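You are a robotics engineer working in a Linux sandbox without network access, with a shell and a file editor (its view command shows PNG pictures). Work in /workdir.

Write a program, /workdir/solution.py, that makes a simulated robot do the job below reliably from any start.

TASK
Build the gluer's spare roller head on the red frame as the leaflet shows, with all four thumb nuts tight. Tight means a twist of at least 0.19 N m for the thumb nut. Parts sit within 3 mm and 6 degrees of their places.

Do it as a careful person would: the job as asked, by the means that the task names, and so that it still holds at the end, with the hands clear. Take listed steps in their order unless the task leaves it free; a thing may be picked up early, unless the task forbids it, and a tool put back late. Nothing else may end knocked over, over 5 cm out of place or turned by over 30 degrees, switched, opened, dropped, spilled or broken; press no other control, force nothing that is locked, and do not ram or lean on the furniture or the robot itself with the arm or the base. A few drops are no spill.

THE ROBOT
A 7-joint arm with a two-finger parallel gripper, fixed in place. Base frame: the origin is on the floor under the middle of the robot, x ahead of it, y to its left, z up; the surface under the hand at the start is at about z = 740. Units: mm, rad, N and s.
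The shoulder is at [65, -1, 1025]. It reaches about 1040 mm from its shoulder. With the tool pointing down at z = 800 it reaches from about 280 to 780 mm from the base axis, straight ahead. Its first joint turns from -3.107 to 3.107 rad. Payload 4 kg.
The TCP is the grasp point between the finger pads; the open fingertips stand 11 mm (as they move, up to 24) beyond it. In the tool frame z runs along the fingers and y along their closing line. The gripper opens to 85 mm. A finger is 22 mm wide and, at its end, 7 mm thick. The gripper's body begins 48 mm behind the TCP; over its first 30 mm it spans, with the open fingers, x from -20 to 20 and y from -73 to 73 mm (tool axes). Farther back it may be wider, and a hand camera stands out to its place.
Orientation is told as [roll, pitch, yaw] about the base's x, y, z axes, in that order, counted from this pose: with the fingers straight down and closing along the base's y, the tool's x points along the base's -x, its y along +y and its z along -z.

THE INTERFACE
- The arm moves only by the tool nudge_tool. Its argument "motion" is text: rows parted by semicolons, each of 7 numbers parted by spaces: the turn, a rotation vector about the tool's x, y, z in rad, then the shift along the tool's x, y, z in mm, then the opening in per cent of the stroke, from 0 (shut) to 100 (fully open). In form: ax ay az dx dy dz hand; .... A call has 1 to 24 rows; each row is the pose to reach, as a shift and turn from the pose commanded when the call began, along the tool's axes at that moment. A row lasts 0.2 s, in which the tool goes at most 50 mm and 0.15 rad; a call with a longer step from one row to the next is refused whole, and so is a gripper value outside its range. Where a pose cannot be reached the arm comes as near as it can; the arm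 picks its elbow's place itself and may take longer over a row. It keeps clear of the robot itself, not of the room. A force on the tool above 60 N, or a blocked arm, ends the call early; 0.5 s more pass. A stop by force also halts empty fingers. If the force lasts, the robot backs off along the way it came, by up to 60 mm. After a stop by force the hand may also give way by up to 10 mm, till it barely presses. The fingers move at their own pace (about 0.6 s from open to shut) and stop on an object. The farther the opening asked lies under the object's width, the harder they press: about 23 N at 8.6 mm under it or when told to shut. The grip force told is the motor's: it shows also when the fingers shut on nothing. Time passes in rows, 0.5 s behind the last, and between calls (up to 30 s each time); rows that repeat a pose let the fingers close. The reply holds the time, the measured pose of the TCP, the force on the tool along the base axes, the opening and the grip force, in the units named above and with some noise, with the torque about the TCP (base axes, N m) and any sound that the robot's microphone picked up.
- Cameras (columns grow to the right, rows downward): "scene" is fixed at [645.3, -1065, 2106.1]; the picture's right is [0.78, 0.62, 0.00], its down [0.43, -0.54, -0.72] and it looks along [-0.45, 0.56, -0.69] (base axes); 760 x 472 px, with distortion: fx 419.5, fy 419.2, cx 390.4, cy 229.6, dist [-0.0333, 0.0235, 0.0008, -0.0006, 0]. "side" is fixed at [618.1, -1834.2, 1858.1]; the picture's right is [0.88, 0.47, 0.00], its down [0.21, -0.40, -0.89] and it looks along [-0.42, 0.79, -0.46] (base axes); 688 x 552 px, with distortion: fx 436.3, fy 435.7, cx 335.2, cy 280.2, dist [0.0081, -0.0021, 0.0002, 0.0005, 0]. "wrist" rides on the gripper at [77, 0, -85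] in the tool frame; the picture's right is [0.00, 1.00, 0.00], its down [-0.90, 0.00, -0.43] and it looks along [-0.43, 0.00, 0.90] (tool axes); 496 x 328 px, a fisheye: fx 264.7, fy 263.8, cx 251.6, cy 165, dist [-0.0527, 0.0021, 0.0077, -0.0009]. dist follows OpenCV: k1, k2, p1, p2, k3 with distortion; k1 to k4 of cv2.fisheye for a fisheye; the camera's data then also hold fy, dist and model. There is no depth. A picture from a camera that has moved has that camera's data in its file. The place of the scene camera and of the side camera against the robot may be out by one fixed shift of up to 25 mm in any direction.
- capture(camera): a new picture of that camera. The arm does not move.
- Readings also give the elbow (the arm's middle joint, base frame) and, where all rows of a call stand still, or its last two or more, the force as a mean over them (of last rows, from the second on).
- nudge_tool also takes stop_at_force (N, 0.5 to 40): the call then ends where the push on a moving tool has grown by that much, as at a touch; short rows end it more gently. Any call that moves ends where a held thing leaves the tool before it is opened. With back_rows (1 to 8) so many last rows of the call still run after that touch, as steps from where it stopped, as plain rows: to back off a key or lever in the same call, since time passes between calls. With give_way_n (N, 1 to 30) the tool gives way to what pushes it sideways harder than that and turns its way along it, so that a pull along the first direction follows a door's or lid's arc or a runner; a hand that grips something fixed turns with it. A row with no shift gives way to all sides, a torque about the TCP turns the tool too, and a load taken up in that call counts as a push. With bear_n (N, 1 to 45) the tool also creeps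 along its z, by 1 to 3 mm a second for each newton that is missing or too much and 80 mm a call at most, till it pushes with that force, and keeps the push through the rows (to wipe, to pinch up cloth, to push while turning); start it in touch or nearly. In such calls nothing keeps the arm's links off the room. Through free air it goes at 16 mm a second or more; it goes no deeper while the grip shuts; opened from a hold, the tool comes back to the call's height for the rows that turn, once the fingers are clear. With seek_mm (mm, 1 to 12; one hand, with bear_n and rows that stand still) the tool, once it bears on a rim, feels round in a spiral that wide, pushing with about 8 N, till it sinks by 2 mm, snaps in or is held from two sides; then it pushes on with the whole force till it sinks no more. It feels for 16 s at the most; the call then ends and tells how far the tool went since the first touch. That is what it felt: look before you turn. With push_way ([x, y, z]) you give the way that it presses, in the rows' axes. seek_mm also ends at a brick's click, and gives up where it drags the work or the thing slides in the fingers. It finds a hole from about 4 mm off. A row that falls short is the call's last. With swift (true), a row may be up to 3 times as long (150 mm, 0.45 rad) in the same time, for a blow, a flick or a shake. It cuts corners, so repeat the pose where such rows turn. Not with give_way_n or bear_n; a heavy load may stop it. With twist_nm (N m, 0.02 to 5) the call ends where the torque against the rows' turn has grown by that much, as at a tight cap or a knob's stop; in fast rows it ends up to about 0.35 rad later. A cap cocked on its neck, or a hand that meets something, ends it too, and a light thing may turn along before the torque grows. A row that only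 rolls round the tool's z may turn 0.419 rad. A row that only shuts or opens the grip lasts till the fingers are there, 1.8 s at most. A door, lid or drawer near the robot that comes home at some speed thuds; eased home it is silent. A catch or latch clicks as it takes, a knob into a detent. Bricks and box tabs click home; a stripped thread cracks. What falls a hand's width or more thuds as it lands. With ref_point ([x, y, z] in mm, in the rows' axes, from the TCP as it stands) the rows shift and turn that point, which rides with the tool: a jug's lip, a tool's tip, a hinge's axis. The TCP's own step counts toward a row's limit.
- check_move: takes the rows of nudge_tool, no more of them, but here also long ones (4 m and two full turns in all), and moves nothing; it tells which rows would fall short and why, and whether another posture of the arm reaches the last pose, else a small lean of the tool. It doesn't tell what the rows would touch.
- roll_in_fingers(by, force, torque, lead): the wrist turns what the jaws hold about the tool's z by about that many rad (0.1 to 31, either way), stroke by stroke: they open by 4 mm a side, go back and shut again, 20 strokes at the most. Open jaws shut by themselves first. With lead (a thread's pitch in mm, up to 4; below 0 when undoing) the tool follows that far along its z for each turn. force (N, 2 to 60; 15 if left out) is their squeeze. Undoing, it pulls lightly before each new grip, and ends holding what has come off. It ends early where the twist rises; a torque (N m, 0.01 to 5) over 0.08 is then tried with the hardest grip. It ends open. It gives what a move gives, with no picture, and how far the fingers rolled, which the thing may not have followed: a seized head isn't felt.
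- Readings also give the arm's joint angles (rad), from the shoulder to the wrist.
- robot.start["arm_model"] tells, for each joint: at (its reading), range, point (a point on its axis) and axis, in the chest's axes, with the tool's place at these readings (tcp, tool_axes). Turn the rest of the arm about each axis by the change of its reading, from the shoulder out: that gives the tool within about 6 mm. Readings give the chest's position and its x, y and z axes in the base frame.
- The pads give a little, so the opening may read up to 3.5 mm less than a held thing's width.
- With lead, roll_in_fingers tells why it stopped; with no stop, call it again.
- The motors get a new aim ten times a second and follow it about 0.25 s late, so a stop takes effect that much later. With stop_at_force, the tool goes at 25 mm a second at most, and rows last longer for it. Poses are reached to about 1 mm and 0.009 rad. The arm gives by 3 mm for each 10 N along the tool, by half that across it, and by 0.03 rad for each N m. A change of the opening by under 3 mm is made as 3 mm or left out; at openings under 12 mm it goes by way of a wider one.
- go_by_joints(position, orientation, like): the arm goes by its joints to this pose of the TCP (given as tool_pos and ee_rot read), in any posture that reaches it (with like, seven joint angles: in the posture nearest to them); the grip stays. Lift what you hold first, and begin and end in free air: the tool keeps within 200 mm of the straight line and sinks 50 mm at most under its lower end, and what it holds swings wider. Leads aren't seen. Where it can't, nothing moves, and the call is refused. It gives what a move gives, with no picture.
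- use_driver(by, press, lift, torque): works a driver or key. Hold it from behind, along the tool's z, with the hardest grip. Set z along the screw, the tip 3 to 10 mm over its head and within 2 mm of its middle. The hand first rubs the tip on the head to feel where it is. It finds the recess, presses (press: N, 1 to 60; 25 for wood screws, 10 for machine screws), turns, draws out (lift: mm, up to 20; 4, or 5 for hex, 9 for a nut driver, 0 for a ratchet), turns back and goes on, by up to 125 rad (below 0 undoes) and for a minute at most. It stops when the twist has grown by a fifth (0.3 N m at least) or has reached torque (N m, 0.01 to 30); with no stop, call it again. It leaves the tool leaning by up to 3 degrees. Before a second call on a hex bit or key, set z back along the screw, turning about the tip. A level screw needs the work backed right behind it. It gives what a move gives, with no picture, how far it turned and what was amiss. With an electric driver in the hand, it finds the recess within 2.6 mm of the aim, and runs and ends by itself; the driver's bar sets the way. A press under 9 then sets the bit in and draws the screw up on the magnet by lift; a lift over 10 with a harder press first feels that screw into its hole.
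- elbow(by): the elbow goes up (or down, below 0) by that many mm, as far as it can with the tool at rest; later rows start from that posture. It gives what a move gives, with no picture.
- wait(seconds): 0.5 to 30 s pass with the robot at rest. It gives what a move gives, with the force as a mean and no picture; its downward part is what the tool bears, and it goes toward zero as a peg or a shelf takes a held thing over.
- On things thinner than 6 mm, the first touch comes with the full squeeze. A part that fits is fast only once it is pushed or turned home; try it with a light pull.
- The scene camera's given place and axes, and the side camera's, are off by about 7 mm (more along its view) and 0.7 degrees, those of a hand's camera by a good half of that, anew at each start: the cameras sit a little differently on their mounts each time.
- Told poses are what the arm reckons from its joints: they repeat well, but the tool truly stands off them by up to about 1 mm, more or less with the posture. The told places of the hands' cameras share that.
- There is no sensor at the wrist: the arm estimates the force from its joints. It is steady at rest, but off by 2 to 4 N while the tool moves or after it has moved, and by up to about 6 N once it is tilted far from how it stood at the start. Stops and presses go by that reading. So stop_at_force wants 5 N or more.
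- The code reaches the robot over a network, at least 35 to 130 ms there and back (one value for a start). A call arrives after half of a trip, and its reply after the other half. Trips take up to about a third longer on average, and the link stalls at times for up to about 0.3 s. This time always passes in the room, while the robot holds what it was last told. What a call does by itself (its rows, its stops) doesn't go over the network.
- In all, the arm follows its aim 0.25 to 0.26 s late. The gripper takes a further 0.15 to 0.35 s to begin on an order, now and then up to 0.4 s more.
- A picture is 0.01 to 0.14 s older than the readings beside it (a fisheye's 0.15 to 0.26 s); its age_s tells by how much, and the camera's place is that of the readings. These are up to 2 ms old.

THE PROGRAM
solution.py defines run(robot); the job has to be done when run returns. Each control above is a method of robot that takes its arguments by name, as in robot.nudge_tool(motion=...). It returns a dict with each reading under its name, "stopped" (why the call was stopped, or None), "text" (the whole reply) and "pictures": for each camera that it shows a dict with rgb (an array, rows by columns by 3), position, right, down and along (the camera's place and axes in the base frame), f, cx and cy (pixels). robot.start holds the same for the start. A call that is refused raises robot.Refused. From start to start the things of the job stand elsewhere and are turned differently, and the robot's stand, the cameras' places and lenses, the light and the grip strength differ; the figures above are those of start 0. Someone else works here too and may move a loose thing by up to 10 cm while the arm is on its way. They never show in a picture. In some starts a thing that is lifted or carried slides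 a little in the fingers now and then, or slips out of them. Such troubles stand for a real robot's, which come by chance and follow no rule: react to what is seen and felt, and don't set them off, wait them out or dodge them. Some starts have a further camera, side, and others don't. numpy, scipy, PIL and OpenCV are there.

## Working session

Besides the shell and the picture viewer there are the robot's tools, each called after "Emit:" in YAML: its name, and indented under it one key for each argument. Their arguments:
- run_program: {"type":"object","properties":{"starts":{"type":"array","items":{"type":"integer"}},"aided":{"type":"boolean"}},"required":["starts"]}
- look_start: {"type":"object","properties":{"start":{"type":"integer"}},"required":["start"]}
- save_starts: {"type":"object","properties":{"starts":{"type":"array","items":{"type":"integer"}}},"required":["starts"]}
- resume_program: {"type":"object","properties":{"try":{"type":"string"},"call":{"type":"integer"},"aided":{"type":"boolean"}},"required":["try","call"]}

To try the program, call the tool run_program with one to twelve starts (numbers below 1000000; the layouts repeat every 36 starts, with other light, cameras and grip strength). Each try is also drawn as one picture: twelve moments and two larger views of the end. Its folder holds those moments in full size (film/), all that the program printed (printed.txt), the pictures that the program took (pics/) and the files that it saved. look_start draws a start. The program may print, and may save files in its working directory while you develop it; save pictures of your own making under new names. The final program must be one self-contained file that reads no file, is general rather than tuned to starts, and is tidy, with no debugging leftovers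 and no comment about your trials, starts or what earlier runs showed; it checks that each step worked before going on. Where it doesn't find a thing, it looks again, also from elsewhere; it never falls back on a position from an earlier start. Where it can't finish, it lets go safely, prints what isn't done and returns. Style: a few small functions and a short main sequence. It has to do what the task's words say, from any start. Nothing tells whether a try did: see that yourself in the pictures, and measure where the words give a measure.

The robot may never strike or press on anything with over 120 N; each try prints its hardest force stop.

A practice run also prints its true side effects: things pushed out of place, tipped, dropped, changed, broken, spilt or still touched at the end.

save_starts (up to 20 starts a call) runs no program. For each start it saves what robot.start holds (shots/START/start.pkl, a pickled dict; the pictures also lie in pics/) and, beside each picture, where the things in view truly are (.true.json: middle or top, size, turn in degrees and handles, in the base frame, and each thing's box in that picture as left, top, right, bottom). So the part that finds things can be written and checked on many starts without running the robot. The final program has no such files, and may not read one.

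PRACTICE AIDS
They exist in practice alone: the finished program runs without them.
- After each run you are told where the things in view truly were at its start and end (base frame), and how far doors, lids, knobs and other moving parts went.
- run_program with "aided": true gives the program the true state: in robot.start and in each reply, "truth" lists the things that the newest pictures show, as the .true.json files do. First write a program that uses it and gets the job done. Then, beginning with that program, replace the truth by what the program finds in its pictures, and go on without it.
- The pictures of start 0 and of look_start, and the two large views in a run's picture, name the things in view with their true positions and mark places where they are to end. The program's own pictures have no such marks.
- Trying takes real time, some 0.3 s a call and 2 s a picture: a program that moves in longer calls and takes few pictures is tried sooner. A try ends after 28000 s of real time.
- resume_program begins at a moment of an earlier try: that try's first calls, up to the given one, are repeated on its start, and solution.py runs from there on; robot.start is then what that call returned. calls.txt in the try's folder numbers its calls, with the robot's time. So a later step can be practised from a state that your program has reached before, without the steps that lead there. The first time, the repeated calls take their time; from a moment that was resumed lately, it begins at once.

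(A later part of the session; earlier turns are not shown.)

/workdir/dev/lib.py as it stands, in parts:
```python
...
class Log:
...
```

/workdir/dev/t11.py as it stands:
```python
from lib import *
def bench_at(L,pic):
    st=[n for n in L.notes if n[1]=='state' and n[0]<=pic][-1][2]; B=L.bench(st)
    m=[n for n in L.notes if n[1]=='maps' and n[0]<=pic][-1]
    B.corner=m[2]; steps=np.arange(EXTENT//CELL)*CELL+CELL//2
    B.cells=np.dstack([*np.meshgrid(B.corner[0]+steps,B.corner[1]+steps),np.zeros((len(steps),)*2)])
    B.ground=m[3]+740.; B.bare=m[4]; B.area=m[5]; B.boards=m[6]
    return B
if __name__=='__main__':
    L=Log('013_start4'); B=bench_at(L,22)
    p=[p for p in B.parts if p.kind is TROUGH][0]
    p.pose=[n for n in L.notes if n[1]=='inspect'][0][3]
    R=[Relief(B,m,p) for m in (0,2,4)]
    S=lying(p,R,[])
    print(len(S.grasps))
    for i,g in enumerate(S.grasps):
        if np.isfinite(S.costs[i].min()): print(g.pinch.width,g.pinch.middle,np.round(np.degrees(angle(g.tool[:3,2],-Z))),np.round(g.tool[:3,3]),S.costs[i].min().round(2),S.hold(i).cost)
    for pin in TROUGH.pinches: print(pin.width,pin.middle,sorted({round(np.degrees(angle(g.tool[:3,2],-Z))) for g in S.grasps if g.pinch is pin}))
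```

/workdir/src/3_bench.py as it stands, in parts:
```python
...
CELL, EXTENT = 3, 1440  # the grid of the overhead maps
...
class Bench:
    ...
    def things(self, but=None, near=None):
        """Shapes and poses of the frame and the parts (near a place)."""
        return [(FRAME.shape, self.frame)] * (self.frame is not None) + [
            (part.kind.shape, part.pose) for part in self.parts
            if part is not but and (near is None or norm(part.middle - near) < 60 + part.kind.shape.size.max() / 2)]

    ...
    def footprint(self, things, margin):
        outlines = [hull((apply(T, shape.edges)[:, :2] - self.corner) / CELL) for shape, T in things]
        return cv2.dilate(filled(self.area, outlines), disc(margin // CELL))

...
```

Emit:
run_program:
  starts: [37,40,41,42,43,44,45,48,51,52,53,55]

```text
start 37: the program ran to its end; ended at 2867 s after 1266 calls; force stops 0; side effects: none; picture: runs/030_start37/film.png
truly, at the start (base frame, mm): roller frame middle [501.0, 316.0, 823.0], turned -131.0 degrees; glue trough middle [883.0, 195.0, 761.0], turned -89.0 degrees; short bearing block middle [359.0, 407.0, 760.0], turned 127.0 degrees; tall bearing block middle [212.0, 578.0, 773.0], turned -29.0 degrees; keeper block middle [269.0, 496.0, 759.0], turned -9.0 degrees; green buffer middle [223.0, 440.0, 758.0], turned -7.0 degrees; bridge bar middle [145.0, 520.0, 763.0], turned 45.0 degrees; short bearing block middle [610.0, 151.0, 760.0], turned -45.0 degrees; tall bearing block middle [666.0, 106.0, 773.0], turned -144.0 degrees; keeper block middle [706.0, -18.0, 759.0], turned 143.0 degrees; green buffer middle [740.0, 13.0, 758.0], turned -59.0 degrees; bridge bar middle [562.0, 103.0, 763.0], turned 45.0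 degrees; ribbed glue roller middle [316.0, 564.0, 775.0], turned -45.0 degrees; chrome roller middle [733.0, 146.0, 775.0], turned -45.0 degrees; brass feed plate middle [392.0, 713.0, 753.0], turned -59.0 degrees; stripper comb middle [777.0, 299.0, 755.0], turned -50.0 degrees
truly, at the end (base frame, mm): roller frame middle [501.0, 316.0, 823.0], turned -131.0 degrees; glue trough middle [500.0, 317.0, 767.0], turned 49.0 degrees; short bearing block middle [444.0, 253.0, 791.0], turned 49.0 degrees; tall bearing block middle [557.0, 380.0, 826.0], turned -131.0 degrees; keeper block middle [444.0, 253.0, 859.0], turned -131.0 degrees; green buffer middle [444.0, 253.0, 872.0], turned -112.0 degrees; bridge bar middle [557.0, 380.0, 887.0], turned -132.0 degrees; short bearing block middle [557.0, 381.0, 791.0], turned -131.0 degrees; tall bearing block middle [445.0, 253.0, 826.0], turned -131.0 degrees; keeper block middle [557.0, 380.0, 859.0], turned 49.0 degrees; green buffer middle [557.0, 380.0, 872.0], turned -153.0 degrees; bridge bar middle [445.0, 253.0, 887.0], turned 48.0 degrees; ribbed glue roller middle [500.0, 316.0, 792.0], turned -131.0 degrees; chrome roller middle [501.0, 316.0, 839.0], turned 49.0 degrees; brass feed plate middle [463.0, 350.0, 818.0], turned -131.0 degrees; stripper comb middle [539.0, 283.0, 818.0], turned -131.0 degrees
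p56 the stripper comb has shifted too far in the fingers
p119 the green buffer is not in the fingers
p157 the thumb nut has shifted too far in the fingers
p164 the thumb nut has shifted too far in the fingers
The roller head is built and its four nuts are tight.

start 40: the program ran to its end; ended at 2875 s after 1251 calls; force stops 0; side effects: none; picture: runs/030_start40/film.png
truly, at the start (base frame, mm): roller frame middle [559.0, 464.0, 823.0], turned -122.0 degrees; glue trough middle [883.0, 265.0, 762.0], turned -45.0 degrees; short bearing block middle [351.0, 526.0, 760.0], turned 91.0 degrees; tall bearing block middle [213.0, 643.0, 773.0], turned -16.0 degrees; keeper block middle [200.0, 561.0, 759.0], turned -36.0 degrees; green buffer middle [316.0, 580.0, 758.0], turned -177.0 degrees; bridge bar middle [162.0, 617.0, 763.0], turned 48.0 degrees; short bearing block middle [681.0, 248.0, 760.0], turned 82.0 degrees; tall bearing block middle [736.0, 162.0, 773.0], turned -157.0 degrees; keeper block middle [773.0, 129.0, 759.0], turned -45.0 degrees; green buffer middle [658.0, 148.0, 758.0], turned -45.0 degrees; bridge bar middle [598.0, 209.0, 763.0], turned 45.0 degrees; ribbed glue roller middle [330.0, 671.0, 775.0], turned -42.0 degrees; chrome roller middle [769.0, 252.0, 775.0], turned -45.0 degrees; brass feed plate middle [406.0, 753.0, 756.0], turned 65.0 degrees; stripper comb middle [811.0, 430.0, 753.0], turned -55.0 degrees
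truly, at the end (base frame, mm): roller frame middle [566.0, 474.0, 823.0], turned -119.0 degrees; glue trough middle [566.0, 474.0, 767.0], turned -119.0 degrees; short bearing block middle [523.0, 400.0, 791.0], turned 61.0 degrees; tall bearing block middle [608.0, 547.0, 826.0], turned -119.0 degrees; keeper block middle [524.0, 400.0, 859.0], turned -120.0 degrees; green buffer middle [608.0, 547.0, 872.0], turned 84.0 degrees; bridge bar middle [607.0, 548.0, 887.0], turned -119.0 degrees; short bearing block middle [607.0, 548.0, 791.0], turned 61.0 degrees; tall bearing block middle [524.0, 400.0, 826.0], turned -120.0 degrees; keeper block middle [608.0, 548.0, 859.0], turned -119.0 degrees; green buffer middle [524.0, 400.0, 872.0], turned -96.0 degrees; bridge bar middle [523.0, 400.0, 887.0], turned 61.0 degrees; ribbed glue roller middle [565.0, 473.0, 792.0], turned -119.0 degrees; chrome roller middle [565.0, 474.0, 839.0], turned 61.0 degrees; brass feed plate middle [521.0, 499.0, 818.0], turned -119.0 degrees; stripper comb middle [610.0, 449.0, 818.0], turned -120.0 degrees
p55 the fingers got no grip on the stripper comb
The roller head is built and its four nuts are tight.

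start 41: the program ran to its end; ended at 1003 s after 414 calls; force stops 0; side effects: none; picture: runs/030_start41/film.png
truly, at the start (base frame, mm): roller frame middle [420.0, 381.0, 823.0], turned -134.0 degrees; glue trough middle [812.0, 194.0, 762.0], turned -45.0 degrees; short bearing block middle [294.0, 480.0, 760.0], turned -111.0 degrees; tall bearing block middle [130.0, 590.0, 773.0], turned -72.0 degrees; keeper block middle [164.0, 449.0, 758.0], turned 148.0 degrees; green buffer middle [227.0, 493.0, 758.0], turned 41.0 degrees; bridge bar middle [108.0, 549.0, 763.0], turned 46.0 degrees; short bearing block middle [575.0, 186.0, 760.0], turned -45.0 degrees; tall bearing block middle [581.0, 71.0, 773.0], turned 173.0 degrees; keeper block middle [637.0, 6.0, 759.0], turned -140.0 degrees; green buffer middle [595.0, 141.0, 758.0], turned 69.0 degrees; bridge bar middle [527.0, 138.0, 763.0], turned 45.0 degrees; ribbed glue roller middle [278.0, 594.0, 775.0], turned -44.0 degrees; chrome roller middle [698.0, 182.0, 775.0], turned -45.0 degrees; brass feed plate middle [333.0, 710.0, 760.0], turned -42.0 degrees; stripper comb middle [753.0, 354.0, 753.0], turned -94.0 degrees
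truly, at the end (base frame, mm): roller frame middle [420.0, 381.0, 823.0], turned -134.0 degrees; glue trough middle [812.0, 194.0, 762.0], turned -45.0 degrees; short bearing block middle [294.0, 480.0, 760.0], turned -111.0 degrees; tall bearing block middle [130.0, 590.0, 773.0], turned -72.0 degrees; keeper block middle [164.0, 449.0, 758.0], turned 148.0 degrees; green buffer middle [227.0, 493.0, 758.0], turned 41.0 degrees; bridge bar middle [108.0, 549.0, 763.0], turned 46.0 degrees; short bearing block middle [575.0, 186.0, 760.0], turned -45.0 degrees; tall bearing block middle [581.0, 71.0, 773.0], turned 173.0 degrees; keeper block middle [637.0, 6.0, 759.0], turned -140.0 degrees; green buffer middle [595.0, 141.0, 758.0], turned 69.0 degrees; bridge bar middle [527.0, 138.0, 763.0], turned 45.0 degrees; ribbed glue roller middle [278.0, 594.0, 775.0], turned -44.0 degrees; chrome roller middle [698.0, 182.0, 775.0], turned -45.0 degrees; brass feed plate middle [333.0, 710.0, 760.0], turned -42.0 degrees; stripper comb middle [753.0, 354.0, 753.0], turned -94.0 degrees
Stopped: no glue trough is to be seen. Not built in: glue trough, short bearing block, short bearing block, ribbed glue roller, stripper comb, feed plate, tall bearing block, tall bearing block, chrome roller, keeper block, keeper block, green buffer, green buffer, bridge bar, bridge bar, thumb nut, thumb nut, thumb nut, thumb nut

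start 42: the program ran to its end; ended at 2699 s after 1422 calls; force stops 0; side effects: none; picture: runs/030_start42/film.png
truly, at the start (base frame, mm): roller frame middle [467.0, 209.0, 823.0], turned 35.0 degrees; glue trough middle [794.0, 204.0, 753.0], turned -39.0 degrees; short bearing block middle [333.0, 324.0, 760.0], turned 120.0 degrees; tall bearing block middle [185.0, 426.0, 773.0], turned -40.0 degrees; keeper block middle [224.0, 409.0, 759.0], turned -43.0 degrees; green buffer middle [107.0, 366.0, 749.0], turned 63.0 degrees; bridge bar middle [112.0, 420.0, 763.0], turned 47.0 degrees; short bearing block middle [575.0, 45.0, 760.0], turned -45.0 degrees; tall bearing block middle [639.0, -19.0, 773.0], turned -45.0 degrees; keeper block middle [691.0, -40.0, 759.0], turned 53.0 degrees; green buffer middle [598.0, 7.0, 758.0], turned -105.0 degrees; bridge bar middle [527.0, -4.0, 763.0], turned 45.0 degrees; ribbed glue roller middle [282.0, 470.0, 775.0], turned -43.0 degrees; chrome roller middle [698.0, 40.0, 775.0], turned -45.0 degrees; brass feed plate middle [445.0, 501.0, 756.0], turned -102.0 degrees; stripper comb middle [709.0, 157.0, 765.0], turned -45.0 degrees
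truly, at the end (base frame, mm): roller frame middle [467.0, 210.0, 823.0], turned 35.0 degrees; glue trough middle [467.0, 210.0, 767.0], turned -145.0 degrees; short bearing block middle [536.0, 258.0, 791.0], turned 35.0 degrees; tall bearing block middle [397.0, 161.0, 826.0], turned -145.0 degrees; keeper block middle [398.0, 162.0, 859.0], turned -145.0 degrees; green buffer middle [398.0, 162.0, 872.0], turned -69.0 degrees; bridge bar middle [398.0, 162.0, 887.0], turned -145.0 degrees; short bearing block middle [397.0, 162.0, 791.0], turned -145.0 degrees; tall bearing block middle [537.0, 259.0, 826.0], turned -145.0 degrees; keeper block middle [537.0, 259.0, 859.0], turned 35.0 degrees; green buffer middle [537.0, 259.0, 872.0], turned -168.0 degrees; bridge bar middle [537.0, 259.0, 887.0], turned 35.0 degrees; ribbed glue roller middle [467.0, 211.0, 792.0], turned -145.0 degrees; chrome roller middle [468.0, 210.0, 839.0], turned 35.0 degrees; brass feed plate middle [496.0, 167.0, 818.0], turned 35.0 degrees; stripper comb middle [438.0, 252.0, 818.0], turned 35.0 degrees
p130 the fingers got no grip on the thumb nut
p146 the thumb nut is stuck
p152 the thumb nut is stuck
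p158 the thumb nut is stuck
p164 the thumb nut is stuck
p170 the thumb nut is stuck
p176 the thumb nut is stuck
p182 the thumb nut is stuck
p188 the thumb nut is stuck
p194 the thumb nut is stuck
p200 the thumb nut is stuck
Stopped: the thumb nut is stuck. Not built in: thumb nut, thumb nut, thumb nut

start 43: the program ran to its end; ended at 3014 s after 1345 calls; force stops 0; side effects: none; picture: runs/030_start43/film.png
truly, at the start (base frame, mm): roller frame middle [432.0, 231.0, 823.0], turned -144.0 degrees; glue trough middle [836.0, 68.0, 762.0], turned -151.0 degrees; short bearing block middle [361.0, 353.0, 760.0], turned 131.0 degrees; tall bearing block middle [129.0, 465.0, 773.0], turned 162.0 degrees; keeper block middle [215.0, 369.0, 759.0], turned 89.0 degrees; green buffer middle [169.0, 402.0, 758.0], turned 118.0 degrees; bridge bar middle [110.0, 414.0, 763.0], turned 45.0 degrees; short bearing block middle [598.0, 51.0, 760.0], turned -141.0 degrees; tall bearing block middle [634.0, -39.0, 773.0], turned 5.0 degrees; keeper block middle [684.0, -71.0, 759.0], turned -46.0 degrees; green buffer middle [587.0, -64.0, 758.0], turned -45.0 degrees; bridge bar middle [527.0, -4.0, 763.0], turned 45.0 degrees; ribbed glue roller middle [281.0, 457.0, 775.0], turned -45.0 degrees; chrome roller middle [698.0, 40.0, 775.0], turned -45.0 degrees; brass feed plate middle [405.0, 528.0, 756.0], turned -178.0 degrees; stripper comb middle [787.0, 187.0, 752.0], turned -60.0 degrees
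truly, at the end (base frame, mm): roller frame middle [433.0, 231.0, 823.0], turned -144.0 degrees; glue trough middle [432.0, 231.0, 767.0], turned -144.0 degrees; short bearing block middle [364.0, 181.0, 791.0], turned 36.0 degrees; tall bearing block middle [502.0, 281.0, 826.0], turned 36.0 degrees; keeper block middle [365.0, 181.0, 859.0], turned 36.0 degrees; green buffer middle [365.0, 180.0, 872.0], turned 13.0 degrees; bridge bar middle [502.0, 280.0, 887.0], turned -144.0 degrees; short bearing block middle [502.0, 281.0, 791.0], turned -144.0 degrees; tall bearing block middle [365.0, 181.0, 826.0], turned 36.0 degrees; keeper block middle [502.0, 280.0, 859.0], turned -144.0 degrees; green buffer middle [503.0, 280.0, 872.0], turned -83.0 degrees; bridge bar middle [365.0, 180.0, 887.0], turned 36.0 degrees; ribbed glue roller middle [434.0, 231.0, 792.0], turned -144.0 degrees; chrome roller middle [434.0, 231.0, 839.0], turned 36.0 degrees; brass feed plate middle [403.0, 272.0, 818.0], turned -144.0 degrees; stripper comb middle [463.0, 189.0, 818.0], turned -144.0 degrees
p35 the short bearing block is not where it was
The roller head is built and its four nuts are tight.

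start 44: the program ran to its end; ended at 2952 s after 1297 calls; force stops 0; side effects: none; picture: runs/030_start44/film.png
truly, at the start (base frame, mm): roller frame middle [520.0, 331.0, 823.0], turned -154.0 degrees; glue trough middle [846.0, 165.0, 762.0], turned -45.0 degrees; short bearing block middle [327.0, 455.0, 760.0], turned -47.0 degrees; tall bearing block middle [179.0, 587.0, 773.0], turned -69.0 degrees; keeper block middle [265.0, 520.0, 759.0], turned -47.0 degrees; green buffer middle [172.0, 446.0, 749.0], turned 101.0 degrees; bridge bar middle [154.0, 539.0, 763.0], turned 43.0 degrees; short bearing block middle [586.0, 150.0, 760.0], turned -151.0 degrees; tall bearing block middle [657.0, 130.0, 773.0], turned -91.0 degrees; keeper block middle [736.0, 30.0, 759.0], turned -45.0 degrees; green buffer middle [643.0, 68.0, 758.0], turned 117.0 degrees; bridge bar middle [561.0, 109.0, 763.0], turned 45.0 degrees; ribbed glue roller middle [326.0, 578.0, 775.0], turned -47.0 degrees; chrome roller middle [732.0, 153.0, 775.0], turned -45.0 degrees; brass feed plate middle [465.0, 654.0, 754.0], turned -80.0 degrees; stripper comb middle [855.0, 282.0, 747.0], turned -68.0 degrees
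truly, at the end (base frame, mm): roller frame middle [520.0, 331.0, 823.0], turned -154.0 degrees; glue trough middle [519.0, 331.0, 767.0], turned 26.0 degrees; short bearing block middle [443.0, 293.0, 791.0], turned 26.0 degrees; tall bearing block middle [596.0, 368.0, 826.0], turned 26.0 degrees; keeper block middle [443.0, 294.0, 859.0], turned 26.0 degrees; green buffer middle [596.0, 368.0, 872.0], turned 179.0 degrees; bridge bar middle [596.0, 368.0, 887.0], turned 26.0 degrees; short bearing block middle [596.0, 368.0, 791.0], turned -154.0 degrees; tall bearing block middle [443.0, 293.0, 826.0], turned 26.0 degrees; keeper block middle [596.0, 368.0, 859.0], turned -154.0 degrees; green buffer middle [443.0, 294.0, 872.0], turned -131.0 degrees; bridge bar middle [443.0, 293.0, 887.0], turned -154.0 degrees; ribbed glue roller middle [520.0, 331.0, 792.0], turned -154.0 degrees; chrome roller middle [519.0, 330.0, 839.0], turned 26.0 degrees; brass feed plate middle [497.0, 376.0, 818.0], turned -154.0 degrees; stripper comb middle [542.0, 285.0, 818.0], turned -154.0 degrees
p52 the short bearing block is not where it was
The roller head is built and its four nuts are tight.

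start 45: the program ran to its end; ended at 2822 s after 1239 calls; force stops 0; side effects: none; picture: runs/030_start45/film.png
truly, at the start (base frame, mm): roller frame middle [480.0, 281.0, 823.0], turned -126.0 degrees; glue trough middle [777.0, 88.0, 762.0], turned -45.0 degrees; short bearing block middle [386.0, 383.0, 751.0], turned -59.0 degrees; tall bearing block middle [116.0, 504.0, 773.0], turned -45.0 degrees; keeper block middle [188.0, 396.0, 759.0], turned -164.0 degrees; green buffer middle [186.0, 468.0, 758.0], turned -119.0 degrees; bridge bar middle [68.0, 456.0, 763.0], turned 45.0 degrees; short bearing block middle [545.0, 35.0, 760.0], turned 50.0 degrees; tall bearing block middle [628.0, 7.0, 773.0], turned -175.0 degrees; keeper block middle [667.0, -47.0, 759.0], turned -45.0 degrees; green buffer middle [588.0, 53.0, 758.0], turned 148.0 degrees; bridge bar middle [491.0, 32.0, 763.0], turned 45.0 degrees; ribbed glue roller middle [239.0, 499.0, 775.0], turned -45.0 degrees; chrome roller middle [663.0, 76.0, 775.0], turned -45.0 degrees; brass feed plate middle [400.0, 579.0, 752.0], turned 118.0 degrees; stripper comb middle [682.0, 221.0, 763.0], turned 132.0 degrees
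truly, at the end (base frame, mm): roller frame middle [480.0, 281.0, 823.0], turned -126.0 degrees; glue trough middle [480.0, 281.0, 767.0], turned 54.0 degrees; short bearing block middle [529.0, 350.0, 791.0], turned -126.0 degrees; tall bearing block middle [529.0, 350.0, 826.0], turned -126.0 degrees; keeper block middle [431.0, 212.0, 859.0], turned 54.0 degrees; green buffer middle [529.0, 350.0, 872.0], turned 122.0 degrees; bridge bar middle [530.0, 350.0, 887.0], turned -125.0 degrees; short bearing block middle [431.0, 212.0, 791.0], turned 54.0 degrees; tall bearing block middle [430.0, 213.0, 826.0], turned -126.0 degrees; keeper block middle [529.0, 350.0, 859.0], turned -126.0 degrees; green buffer middle [431.0, 211.0, 872.0], turned 105.0 degrees; bridge bar middle [431.0, 212.0, 887.0], turned 54.0 degrees; ribbed glue roller middle [480.0, 281.0, 792.0], turned -126.0 degrees; chrome roller middle [480.0, 282.0, 839.0], turned 54.0 degrees; brass feed plate middle [439.0, 311.0, 818.0], turned -125.0 degrees; stripper comb middle [522.0, 251.0, 818.0], turned -126.0 degrees
p59 the stripper comb is not in the fingers
p103 the keeper block is not in the fingers
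p152 the thumb nut is not in the fingers
The roller head is built and its four nuts are tight.

start 48: the program ran to its end; ended at 3002 s after 1342 calls; force stops 0; side effects: none; picture: runs/030_start48/film.png
truly, at the start (base frame, mm): roller frame middle [566.0, 391.0, 823.0], turned 55.0 degrees; glue trough middle [876.0, 217.0, 762.0], turned -43.0 degrees; short bearing block middle [405.0, 463.0, 760.0], turned 31.0 degrees; tall bearing block middle [278.0, 453.0, 773.0], turned 149.0 degrees; keeper block middle [213.0, 588.0, 759.0], turned 34.0 degrees; green buffer middle [194.0, 485.0, 749.0], turned 46.0 degrees; bridge bar middle [186.0, 558.0, 763.0], turned 45.0 degrees; short bearing block middle [646.0, 188.0, 760.0], turned -126.0 degrees; tall bearing block middle [704.0, 138.0, 773.0], turned -43.0 degrees; keeper block middle [770.0, 77.0, 759.0], turned -43.0 degrees; green buffer middle [691.0, 34.0, 758.0], turned 155.0 degrees; bridge bar middle [592.0, 149.0, 763.0], turned 47.0 degrees; ribbed glue roller middle [357.0, 602.0, 775.0], turned -45.0 degrees; chrome roller middle [761.0, 200.0, 775.0], turned -43.0 degrees; brass feed plate middle [426.0, 700.0, 762.0], turned -147.0 degrees; stripper comb middle [825.0, 369.0, 754.0], turned -78.0 degrees
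truly, at the end (base frame, mm): roller frame middle [555.0, 383.0, 823.0], turned 56.0 degrees; glue trough middle [555.0, 383.0, 767.0], turned 55.0 degrees; short bearing block middle [604.0, 453.0, 791.0], turned -125.0 degrees; tall bearing block middle [603.0, 453.0, 826.0], turned 56.0 degrees; keeper block middle [603.0, 453.0, 859.0], turned 56.0 degrees; green buffer middle [602.0, 453.0, 872.0], turned -36.0 degrees; bridge bar middle [507.0, 314.0, 887.0], turned -124.0 degrees; short bearing block middle [507.0, 313.0, 791.0], turned -124.0 degrees; tall bearing block middle [507.0, 313.0, 826.0], turned -124.0 degrees; keeper block middle [508.0, 312.0, 859.0], turned -124.0 degrees; green buffer middle [508.0, 312.0, 872.0], turned 123.0 degrees; bridge bar middle [603.0, 454.0, 887.0], turned 55.0 degrees; ribbed glue roller middle [555.0, 383.0, 792.0], turned -125.0 degrees; chrome roller middle [555.0, 384.0, 839.0], turned 56.0 degrees; brass feed plate middle [598.0, 354.0, 818.0], turned 56.0 degrees; stripper comb middle [513.0, 411.0, 818.0], turned 56.0 degrees
p68 the fingers got no grip on the feed plate
p164 the thumb nut has shifted too far in the fingers
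p171 the thumb nut has shifted too far in the fingers
The roller head is built and its four nuts are tight.

start 51: the program ran to its end; ended at 754 s after 439 calls; force stops 0; side effects: none; picture: runs/030_start51/film.png
truly, at the start (base frame, mm): roller frame middle [449.0, 387.0, 823.0], turned -130.0 degrees; glue trough middle [812.0, 265.0, 762.0], turned -45.0 degrees; short bearing block middle [336.0, 496.0, 756.0], turned 23.0 degrees; tall bearing block middle [172.0, 568.0, 773.0], turned 105.0 degrees; keeper block middle [155.0, 691.0, 759.0], turned 135.0 degrees; green buffer middle [105.0, 568.0, 749.0], turned 20.0 degrees; bridge bar middle [119.0, 641.0, 763.0], turned 42.0 degrees; short bearing block middle [575.0, 257.0, 760.0], turned -45.0 degrees; tall bearing block middle [640.0, 180.0, 773.0], turned 92.0 degrees; keeper block middle [702.0, 129.0, 759.0], turned -45.0 degrees; green buffer middle [587.0, 148.0, 758.0], turned -45.0 degrees; bridge bar middle [527.0, 209.0, 763.0], turned 45.0 degrees; ribbed glue roller middle [292.0, 676.0, 775.0], turned -48.0 degrees; chrome roller middle [698.0, 252.0, 775.0], turned -45.0 degrees; brass feed plate middle [399.0, 845.0, 747.0], turned -151.0 degrees; stripper comb middle [680.0, 379.0, 765.0], turned 153.0 degrees
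truly, at the end (base frame, mm): roller frame middle [449.0, 387.0, 823.0], turned -130.0 degrees; glue trough middle [450.0, 387.0, 767.0], turned 50.0 degrees; short bearing block middle [394.0, 321.0, 791.0], turned -129.0 degrees; tall bearing block middle [172.0, 568.0, 773.0], turned 105.0 degrees; keeper block middle [155.0, 691.0, 759.0], turned 135.0 degrees; bridge bar middle [119.0, 641.0, 763.0], turned 42.0 degrees; short bearing block middle [503.0, 452.0, 791.0], turned -130.0 degrees; tall bearing block middle [640.0, 180.0, 773.0], turned 92.0 degrees; keeper block middle [702.0, 129.0, 759.0], turned -45.0 degrees; green buffer middle [587.0, 148.0, 758.0], turned -45.0 degrees; bridge bar middle [527.0, 209.0, 763.0], turned 45.0 degrees; ribbed glue roller middle [449.0, 387.0, 792.0], turned -129.0 degrees; chrome roller middle [698.0, 252.0, 775.0], turned -45.0 degrees; brass feed plate middle [399.0, 845.0, 747.0], turned -151.0 degrees; stripper comb middle [488.0, 353.0, 818.0], turned -130.0 degrees; thumb nut middle [607.0, 108.0, 756.0], turned 159.0 degrees
Stopped: there is no way to take hold of the feed plate. Not built in: feed plate, tall bearing block, tall bearing block, chrome roller, keeper block, keeper block, green buffer, green buffer, bridge bar, bridge bar, thumb nut, thumb nut, thumb nut, thumb nut

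start 52: the program ran to its end; ended at 2886 s after 1272 calls; force stops 0; side effects: none; picture: runs/030_start52/film.png
truly, at the start (base frame, mm): roller frame middle [461.0, 358.0, 823.0], turned 72.0 degrees; glue trough middle [821.0, 196.0, 762.0], turned -47.0 degrees; short bearing block middle [316.0, 453.0, 760.0], turned 71.0 degrees; tall bearing block middle [214.0, 547.0, 773.0], turned 24.0 degrees; keeper block middle [118.0, 486.0, 754.0], turned -155.0 degrees; green buffer middle [150.0, 573.0, 758.0], turned 86.0 degrees; bridge bar middle [110.0, 555.0, 763.0], turned 45.0 degrees; short bearing block middle [583.0, 194.0, 760.0], turned -47.0 degrees; tall bearing block middle [604.0, 141.0, 773.0], turned -34.0 degrees; keeper block middle [698.0, 46.0, 759.0], turned 136.0 degrees; green buffer middle [658.0, 154.0, 758.0], turned 55.0 degrees; bridge bar middle [534.0, 148.0, 763.0], turned 43.0 degrees; ribbed glue roller middle [281.0, 599.0, 775.0], turned -45.0 degrees; chrome roller middle [706.0, 186.0, 775.0], turned -47.0 degrees; brass feed plate middle [358.0, 717.0, 758.0], turned -9.0 degrees; stripper comb middle [856.0, 306.0, 747.0], turned -153.0 degrees
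truly, at the end (base frame, mm): roller frame middle [461.0, 358.0, 823.0], turned 72.0 degrees; glue trough middle [461.0, 358.0, 767.0], turned 72.0 degrees; short bearing block middle [488.0, 439.0, 791.0], turned 72.0 degrees; tall bearing block middle [488.0, 438.0, 826.0], turned -108.0 degrees; keeper block middle [488.0, 438.0, 859.0], turned 72.0 degrees; green buffer middle [436.0, 277.0, 872.0], turned 4.0 degrees; bridge bar middle [436.0, 277.0, 887.0], turned -108.0 degrees; short bearing block middle [435.0, 277.0, 791.0], turned -108.0 degrees; tall bearing block middle [435.0, 278.0, 826.0], turned -108.0 degrees; keeper block middle [435.0, 277.0, 859.0], turned 71.0 degrees; green buffer middle [489.0, 438.0, 872.0], turned 29.0 degrees; bridge bar middle [489.0, 438.0, 887.0], turned 72.0 degrees; ribbed glue roller middle [462.0, 357.0, 792.0], turned -108.0 degrees; chrome roller middle [462.0, 358.0, 839.0], turned 72.0 degrees; brass feed plate middle [510.0, 342.0, 818.0], turned 72.0 degrees; stripper comb middle [413.0, 374.0, 818.0], turned 72.0 degrees
p32 the fingers got no grip on the short bearing block
The roller head is built and its four nuts are tight.

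start 53: the program ran to its end; ended at 2729 s after 1223 calls; force stops 0; side effects: none; picture: runs/030_start53/film.png
truly, at the start (base frame, mm): roller frame middle [423.0, 430.0, 823.0], turned -143.0 degrees; glue trough middle [813.0, 332.0, 758.0], turned 34.0 degrees; short bearing block middle [308.0, 549.0, 757.0], turned 70.0 degrees; tall bearing block middle [87.0, 674.0, 773.0], turned -45.0 degrees; keeper block middle [115.0, 562.0, 759.0], turned -10.0 degrees; green buffer middle [91.0, 508.0, 749.0], turned 142.0 degrees; bridge bar middle [39.0, 626.0, 763.0], turned 45.0 degrees; short bearing block middle [523.0, 243.0, 760.0], turned -1.0 degrees; tall bearing block middle [571.0, 173.0, 773.0], turned -69.0 degrees; keeper block middle [580.0, 68.0, 759.0], turned 152.0 degrees; green buffer middle [499.0, 163.0, 758.0], turned 44.0 degrees; bridge bar middle [456.0, 209.0, 763.0], turned 45.0 degrees; ribbed glue roller middle [210.0, 670.0, 775.0], turned -45.0 degrees; chrome roller middle [627.0, 252.0, 775.0], turned -45.0 degrees; brass feed plate middle [280.0, 776.0, 761.0], turned -119.0 degrees; stripper comb middle [687.0, 407.0, 754.0], turned 169.0 degrees
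truly, at the end (base frame, mm): roller frame middle [423.0, 430.0, 823.0], turned -143.0 degrees; glue trough middle [422.0, 430.0, 767.0], turned 37.0 degrees; short bearing block middle [354.0, 379.0, 791.0], turned -143.0 degrees; tall bearing block middle [490.0, 481.0, 826.0], turned 37.0 degrees; keeper block middle [354.0, 379.0, 859.0], turned 37.0 degrees; green buffer middle [491.0, 481.0, 872.0], turned -145.0 degrees; bridge bar middle [490.0, 481.0, 887.0], turned 37.0 degrees; short bearing block middle [490.0, 481.0, 791.0], turned 37.0 degrees; tall bearing block middle [354.0, 379.0, 826.0], turned 37.0 degrees; keeper block middle [491.0, 481.0, 859.0], turned -143.0 degrees; green buffer middle [354.0, 379.0, 872.0], turned -164.0 degrees; bridge bar middle [354.0, 379.0, 887.0], turned -143.0 degrees; ribbed glue roller middle [422.0, 431.0, 792.0], turned -143.0 degrees; chrome roller middle [423.0, 430.0, 839.0], turned 37.0 degrees; brass feed plate middle [392.0, 471.0, 818.0], turned -143.0 degrees; stripper comb middle [453.0, 389.0, 818.0], turned -143.0 degrees
p155 the fingers got no grip on the thumb nut
The roller head is built and its four nuts are tight.

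start 55: the program ran to its end; ended at 3077 s after 1361 calls; force stops 0; side effects: none; picture: runs/030_start55/film.png
truly, at the start (base frame, mm): roller frame middle [451.0, 427.0, 823.0], turned -46.0 degrees; glue trough middle [808.0, 354.0, 753.0], turned 94.0 degrees; short bearing block middle [311.0, 469.0, 750.0], turned 124.0 degrees; tall bearing block middle [141.0, 514.0, 773.0], turned 122.0 degrees; keeper block middle [122.0, 652.0, 759.0], turned 70.0 degrees; green buffer middle [235.0, 552.0, 758.0], turned -66.0 degrees; bridge bar middle [74.0, 590.0, 763.0], turned 45.0 degrees; short bearing block middle [540.0, 221.0, 760.0], turned -45.0 degrees; tall bearing block middle [612.0, 45.0, 773.0], turned -76.0 degrees; keeper block middle [667.0, 94.0, 759.0], turned -45.0 degrees; green buffer middle [579.0, 199.0, 758.0], turned 58.0 degrees; bridge bar middle [491.0, 173.0, 763.0], turned 45.0 degrees; ribbed glue roller middle [245.0, 634.0, 775.0], turned -45.0 degrees; chrome roller middle [663.0, 217.0, 775.0], turned -45.0 degrees; brass feed plate middle [402.0, 731.0, 752.0], turned 102.0 degrees; stripper comb middle [673.0, 334.0, 765.0], turned -45.0 degrees
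truly, at the end (base frame, mm): roller frame middle [451.0, 427.0, 823.0], turned -46.0 degrees; glue trough middle [450.0, 427.0, 767.0], turned 134.0 degrees; short bearing block middle [391.0, 487.0, 791.0], turned 134.0 degrees; tall bearing block middle [391.0, 488.0, 826.0], turned 134.0 degrees; keeper block middle [392.0, 488.0, 859.0], turned -46.0 degrees; green buffer middle [392.0, 489.0, 872.0], turned -99.0 degrees; bridge bar middle [391.0, 487.0, 887.0], turned -46.0 degrees; short bearing block middle [510.0, 365.0, 791.0], turned -46.0 degrees; tall bearing block middle [510.0, 366.0, 826.0], turned -46.0 degrees; keeper block middle [510.0, 366.0, 859.0], turned -46.0 degrees; green buffer middle [510.0, 366.0, 872.0], turned 79.0 degrees; bridge bar middle [510.0, 366.0, 887.0], turned 134.0 degrees; ribbed glue roller middle [450.0, 427.0, 792.0], turned -46.0 degrees; chrome roller middle [450.0, 428.0, 839.0], turned 134.0 degrees; brass feed plate middle [414.0, 391.0, 818.0], turned -46.0 degrees; stripper comb middle [488.0, 463.0, 818.0], turned -46.0 degrees
p44 the short bearing block has shifted too far in the fingers
p51 the short bearing block has shifted too far in the fingers
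p58 the short bearing block has shifted too far in the fingers
The roller head is built and its four nuts are tight.
```

```bash
cd /workdir; cat runs/030_start41/log.txt | head; sed -n '/p12[0-9]/,$p' runs/030_start42/log.txt | head -70 | cut -c1-220; tail -22 runs/030_start51/log.txt | cut -c1-200; cat dev/v.py
```

```text
p0 elbow -55.89 None
p7 elbow -48.43 None
p12 state missing ['glue trough', 'short bearing block', 'stripper comb', 'feed plate', 'chrome roller', 'keeper block', 'green buffer', 'thumb nut'] 212 MB 33 cpu
p15 again missing ['glue trough', 'short bearing block', 'stripper comb', 'feed plate', 'chrome roller', 'keeper block', 'green buffer', 'thumb nut'] 212 MB 67 cpu
p15 elbow 14.81 None
p18 elbow -61.76 None
p24 frame [ 0.1  0.1 -0.1 -0.1] e0.54 l32378
p24 again missing ['glue trough', 'short bearing block', 'stripper comb', 'feed plate', 'chrome roller', 'keeper block', 'green buffer', 'thumb nut'] 237 MB 208 cpu
p28 again missing ['glue trough', 'short bearing block', 'stripper comb', 'feed plate', 'chrome roller', 'green buffer', 'thumb nut'] 237 MB 278 cpu
p32 again missing ['glue trough', 'short bearing block', 'stripper comb', 'feed plate', 'chrome roller', 'green buffer', 'thumb nut'] 256 MB 347 cpu
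p120 frame [-0.  -0.3 -0.1 -0.1] e0.53 l2597
p120 check shift 1.0 tilt 0.1 [0.8 0.5 0. ] e0.58 l832
p123 == bridge bar [112. 420. 763.] tilt 0 merit 0.84 t 1475.6
p123 plan w18 o32 lean0 c0.0 > w18 o26 lean0 c0.0 at [396. 161. 882.] tip [0. 0. 4.] True
p123 grip 0.16 17.9 38.7
p123 elbow -54.41 None
p124 hand [-0.5  0.2  0.  -0.   0.  -0. ] e0.65
p124 frame [ 1.1  0.2 -0.  -0.6] e0.61 l1175
p125 hand [-0. -0.  0.  0.  0.  0.] e0.62
p125 frame [-0.1  0.1 -0.   0. ] e0.61 l1209
p125 settled [-0.63  0.57  0.59] [ 0.   -0.06 -0.04] 0.21
p125 lowered 24.59 28.9
p125 probe 1 0 24.59 24.49 [-0.5, -0.9, 0.8]
p125 probe -1 0 24.49 18.99 [0.0, -1.7, -0.6]
p125 lowered 0.09 28.9
p127 frame [-0.2 -0.8 -0.   0.4] e0.54 l1590
p127 check shift 1.4 tilt 0.1 [ 0.6  1.2 -0.4] e0.66 l782
p130 == thumb nut [258. 284. 757.] tilt 0 merit 0.76 t 1576.8
p130 plan w24 o38 lean0 c0.0 > w24 o32 lean0 c0.7 at [521. 280. 899.] tip [0. 0. 5.] True
p130 elbow -69.5 None
p130 grip 0.71 0.0 31.6
p130 TROUBLE the fingers got no grip on the thumb nut
p133 again missing [] 253 MB 138 cpu
p136 == thumb nut [299. 327. 757.] tilt 0 merit 0.74 t 1631.6
p136 plan w24 o38 lean0 c0.0 > w24 o32 lean0 c0.7 at [521. 280. 899.] tip [0. 0. 5.] True
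p136 elbow 65.79 None
p136 grip 0.81 24.9 38.6
p137 hand [-0.3  0.2 -0.   0.  -0.  -0. ] e0.60
p137 frame [-0.5 -0.   0.1 -0.4] e0.52 l900
p138 hand [ 0. -0. -0.  0. -0. -0.] e0.59
p138 frame [-0.2 -0.1  0.  -0. ] e0.50 l921
p138 settled [-0.41  0.48  0.37] [ 0.11  0.11 -0.39] 0.25
p138 lowered -0.23 12.16
p138 roll : 16.057 / strokes: 6 928.1 -3.06
p138 roll : 15.708 / strokes: 6 927.2 -3.06
p138 roll : 5.864 / strokes: 4 / stopped: the twist at the wrist rose to the torque asked for 927.5 -2.22
p139 elbow 7.37 None
p140 elbow -49.21 None
p141 == thumb nut [584. -55. 757.] tilt 0 merit 0.70 t 1871.7
p141 plan w24 o38 lean0 c0.0 > w24 o32 lean0 c0.7 at [551. 237. 899.] tip [0. 0. 5.] True
p141 elbow -66.18 None
p141 grip 0.62 24.9 38.8
p142 hand [ 0.8  0.3 -0.   0.  -0.  -0. ] e0.52
p142 frame [-0.2  0.6 -0.   0.3] e0.58 l869
p143 hand [-0.  0. -0.  0. -0. -0.] e0.50
p143 frame [-0.6 -0.4 -0.  -0.1] e0.57 l872
p143 settled [0.6  0.4  0.07] [-0.23 -0.23 -0.14] 0.28
p143 lowered -0.13 12.18
p143 roll : 15.882 / strokes: 6 928.4 -3.05
p143 roll : 15.708 / strokes: 6 928.4 -3.06
p143 roll : 3.142 / strokes: 2 / stopped: the grip shut on nothing 931.0 -0.29
p143 roll : 0.0 / strokes: 0 / stopped: the jaws are shut, and hold nothing 931.0 -0.29
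p146 == thumb nut [551. 238. 900.] tilt 0 merit 0.73 t 2104.0
p146 plan w24 o38 lean0 c0.0 > w24 o32 lean0 c0.7 at [550. 237. 899.] tip [0. 0. 5.] True
p146 grip 0.4 24.1 39.3
p146 TROUBLE the thumb nut is stuck
p149 again missing [] 253 MB 148 cpu
p149 elbow -60.63 None
p152 == thumb nut [551. 238. 901.] tilt 0 merit 0.73 t 2170.4
p152 plan w24 o38 lean0 c0.0 > w24 o32 lean0 c0.7 at [550. 237. 899.] tip [0. 0. 5.] True
p152 grip 0.29 23.2 38.9
p152 TROUBLE the thumb nut is stuck
p155 again missing [] 253 MB 151 cpu
p158 == thumb nut [551. 238. 900.] tilt 0 merit 0.70 t 2231.1
p158 plan w24 o38 lean0 c0.0 > w24 o32 lean0 c0.7 at [550. 237. 899.] tip [0. 0. 5.] True
p158 grip 0.39 23.2 38.7
p158 TROUBLE the thumb nut is stuck
p161 again missing [] 254 MB 154 cpu
p164 == thumb nut [551. 238. 901.] tilt 0 merit 0.75 t 2292.2
p164 plan w24 o38 lean0 c0.0 > w24 o32 lean0 c0.7 at [550. 237. 899.] tip [0. 0. 5.] True
p50 settled [-0.23 -0.01 -0.26] [-0.1  -0.19 -0.11] 0.29
p50 lowered 0.54 21.99
p52 frame [ 0.   0.3 -0.1 -0.1] e0.60 l5958
p52 check shift 1.2 tilt 0.2 [-0.6  0.2 -1. ] e0.54 l1444
p52 elbow 50.58 None
p55 == stripper comb [681. 380. 765.] tilt 22 merit 0.75 t 605.6
p55 plan w4 o18 lean22 c0.5 > w4 o12 lean0 c0.0 at [489. 354. 811.] tip [ 0. 23.  8.] True
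p55 grip 0.82 4.1 29.7
p56 hand [ 0.6 -0.1  0.   0.  -0.   0. ] e0.62
p56 frame [-0.  -0.1  0.  -0.1] e0.60 l2034
p57 hand [ 0.  -0.1  0.  -0.  -0.  -0. ] e0.60
p57 frame [-0. -0.  0. -0.] e0.60 l2339
p57 settled [-0.17 -0.07 -0.73] [-0.11  0.18 -0.15] 0.2
p57 lowered 0.57 13.04
p59 frame [-0.3 -0.2 -0.1  0.1] e0.58 l4799
p59 check shift 0.8 tilt 0.1 [0.5 0.3 0.5] e0.64 l2685
p62 == feed plate [398. 846. 748.] tilt 0 merit 0.76 t 690.7
p62 elbow -27.01 None
p65 == feed plate [399. 846. 747.] tilt 0 merit 0.76 t 713.2
p68 == feed plate [398. 846. 748.] tilt 0 merit 0.75 t 732.3
p71 == feed plate [398. 845. 748.] tilt 0 merit 0.78 t 753.5
p71 end 227 MB 116 cpu
# v.py RUN scale cols idx...  : draws the noted poses on the given pictures
from lib import *
L=Log(sys.argv[1]); sc=float(sys.argv[2]); S=[]
for a in sys.argv[4:]:
    i=int(a.rstrip('cr')); v=L.view(i); th={}
    for n in L.notes:
        if len(n)==5 and i in n[4]: th[n[2]]=((KINDS.get(n[2]) or FRAME).shape,n[3])
    th=list(th.values())
    if 'r' in a: im=cv2.resize(v.lens['rgb'][:,:,::-1],None,fx=sc,fy=sc,interpolation=cv2.INTER_CUBIC)
    elif 'c' in a: im=draw(v,th,sc*2.4,68,th[:1] if len(th)>1 else ())
    else: im=draw(v,th[:1],sc)
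    S.append(cv2.putText(np.ascontiguousarray(im),str(i),(4,14),0,.5,(255,255,255),1))
cv2.imwrite('pics/a.png',sheet(S,int(sys.argv[3])))
```

```bash
cd /workdir && python dev/v.py 030_start41 0.7 4 0r 1r 2r 3r 4r 5r 6r 7r 8r 9r 10r 11r && cat > dev/maps.py <<'E'
from t11 import *
L=Log(sys.argv[1]); B=bench_at(L,int(sys.argv[2]))
im=np.dstack([B.area*80+B.bare*100,np.uint8((B.ground-740).clip(0,25)*10),np.uint8((B.ground-740).clip(0,255))]).astype(np.uint8)
for b in B.boards: cv2.polylines(im,[np.int32((b[:,:2]-B.corner)/CELL)],True,(255,255,255))
im[B.footprint(B.things(),0)>0]=(0,0,255)
cv2.imwrite('pics/b.png',cv2.resize(im[::-1],None,fx=1.5,fy=1.5)); print([np.round(b[:,:2]).tolist() for b in B.boards])
E
python dev/maps.py 030_start41 12
```

```text
[[[51.0, 570.0], [256.0, 364.0], [453.0, 561.0], [247.0, 766.0]]]
```

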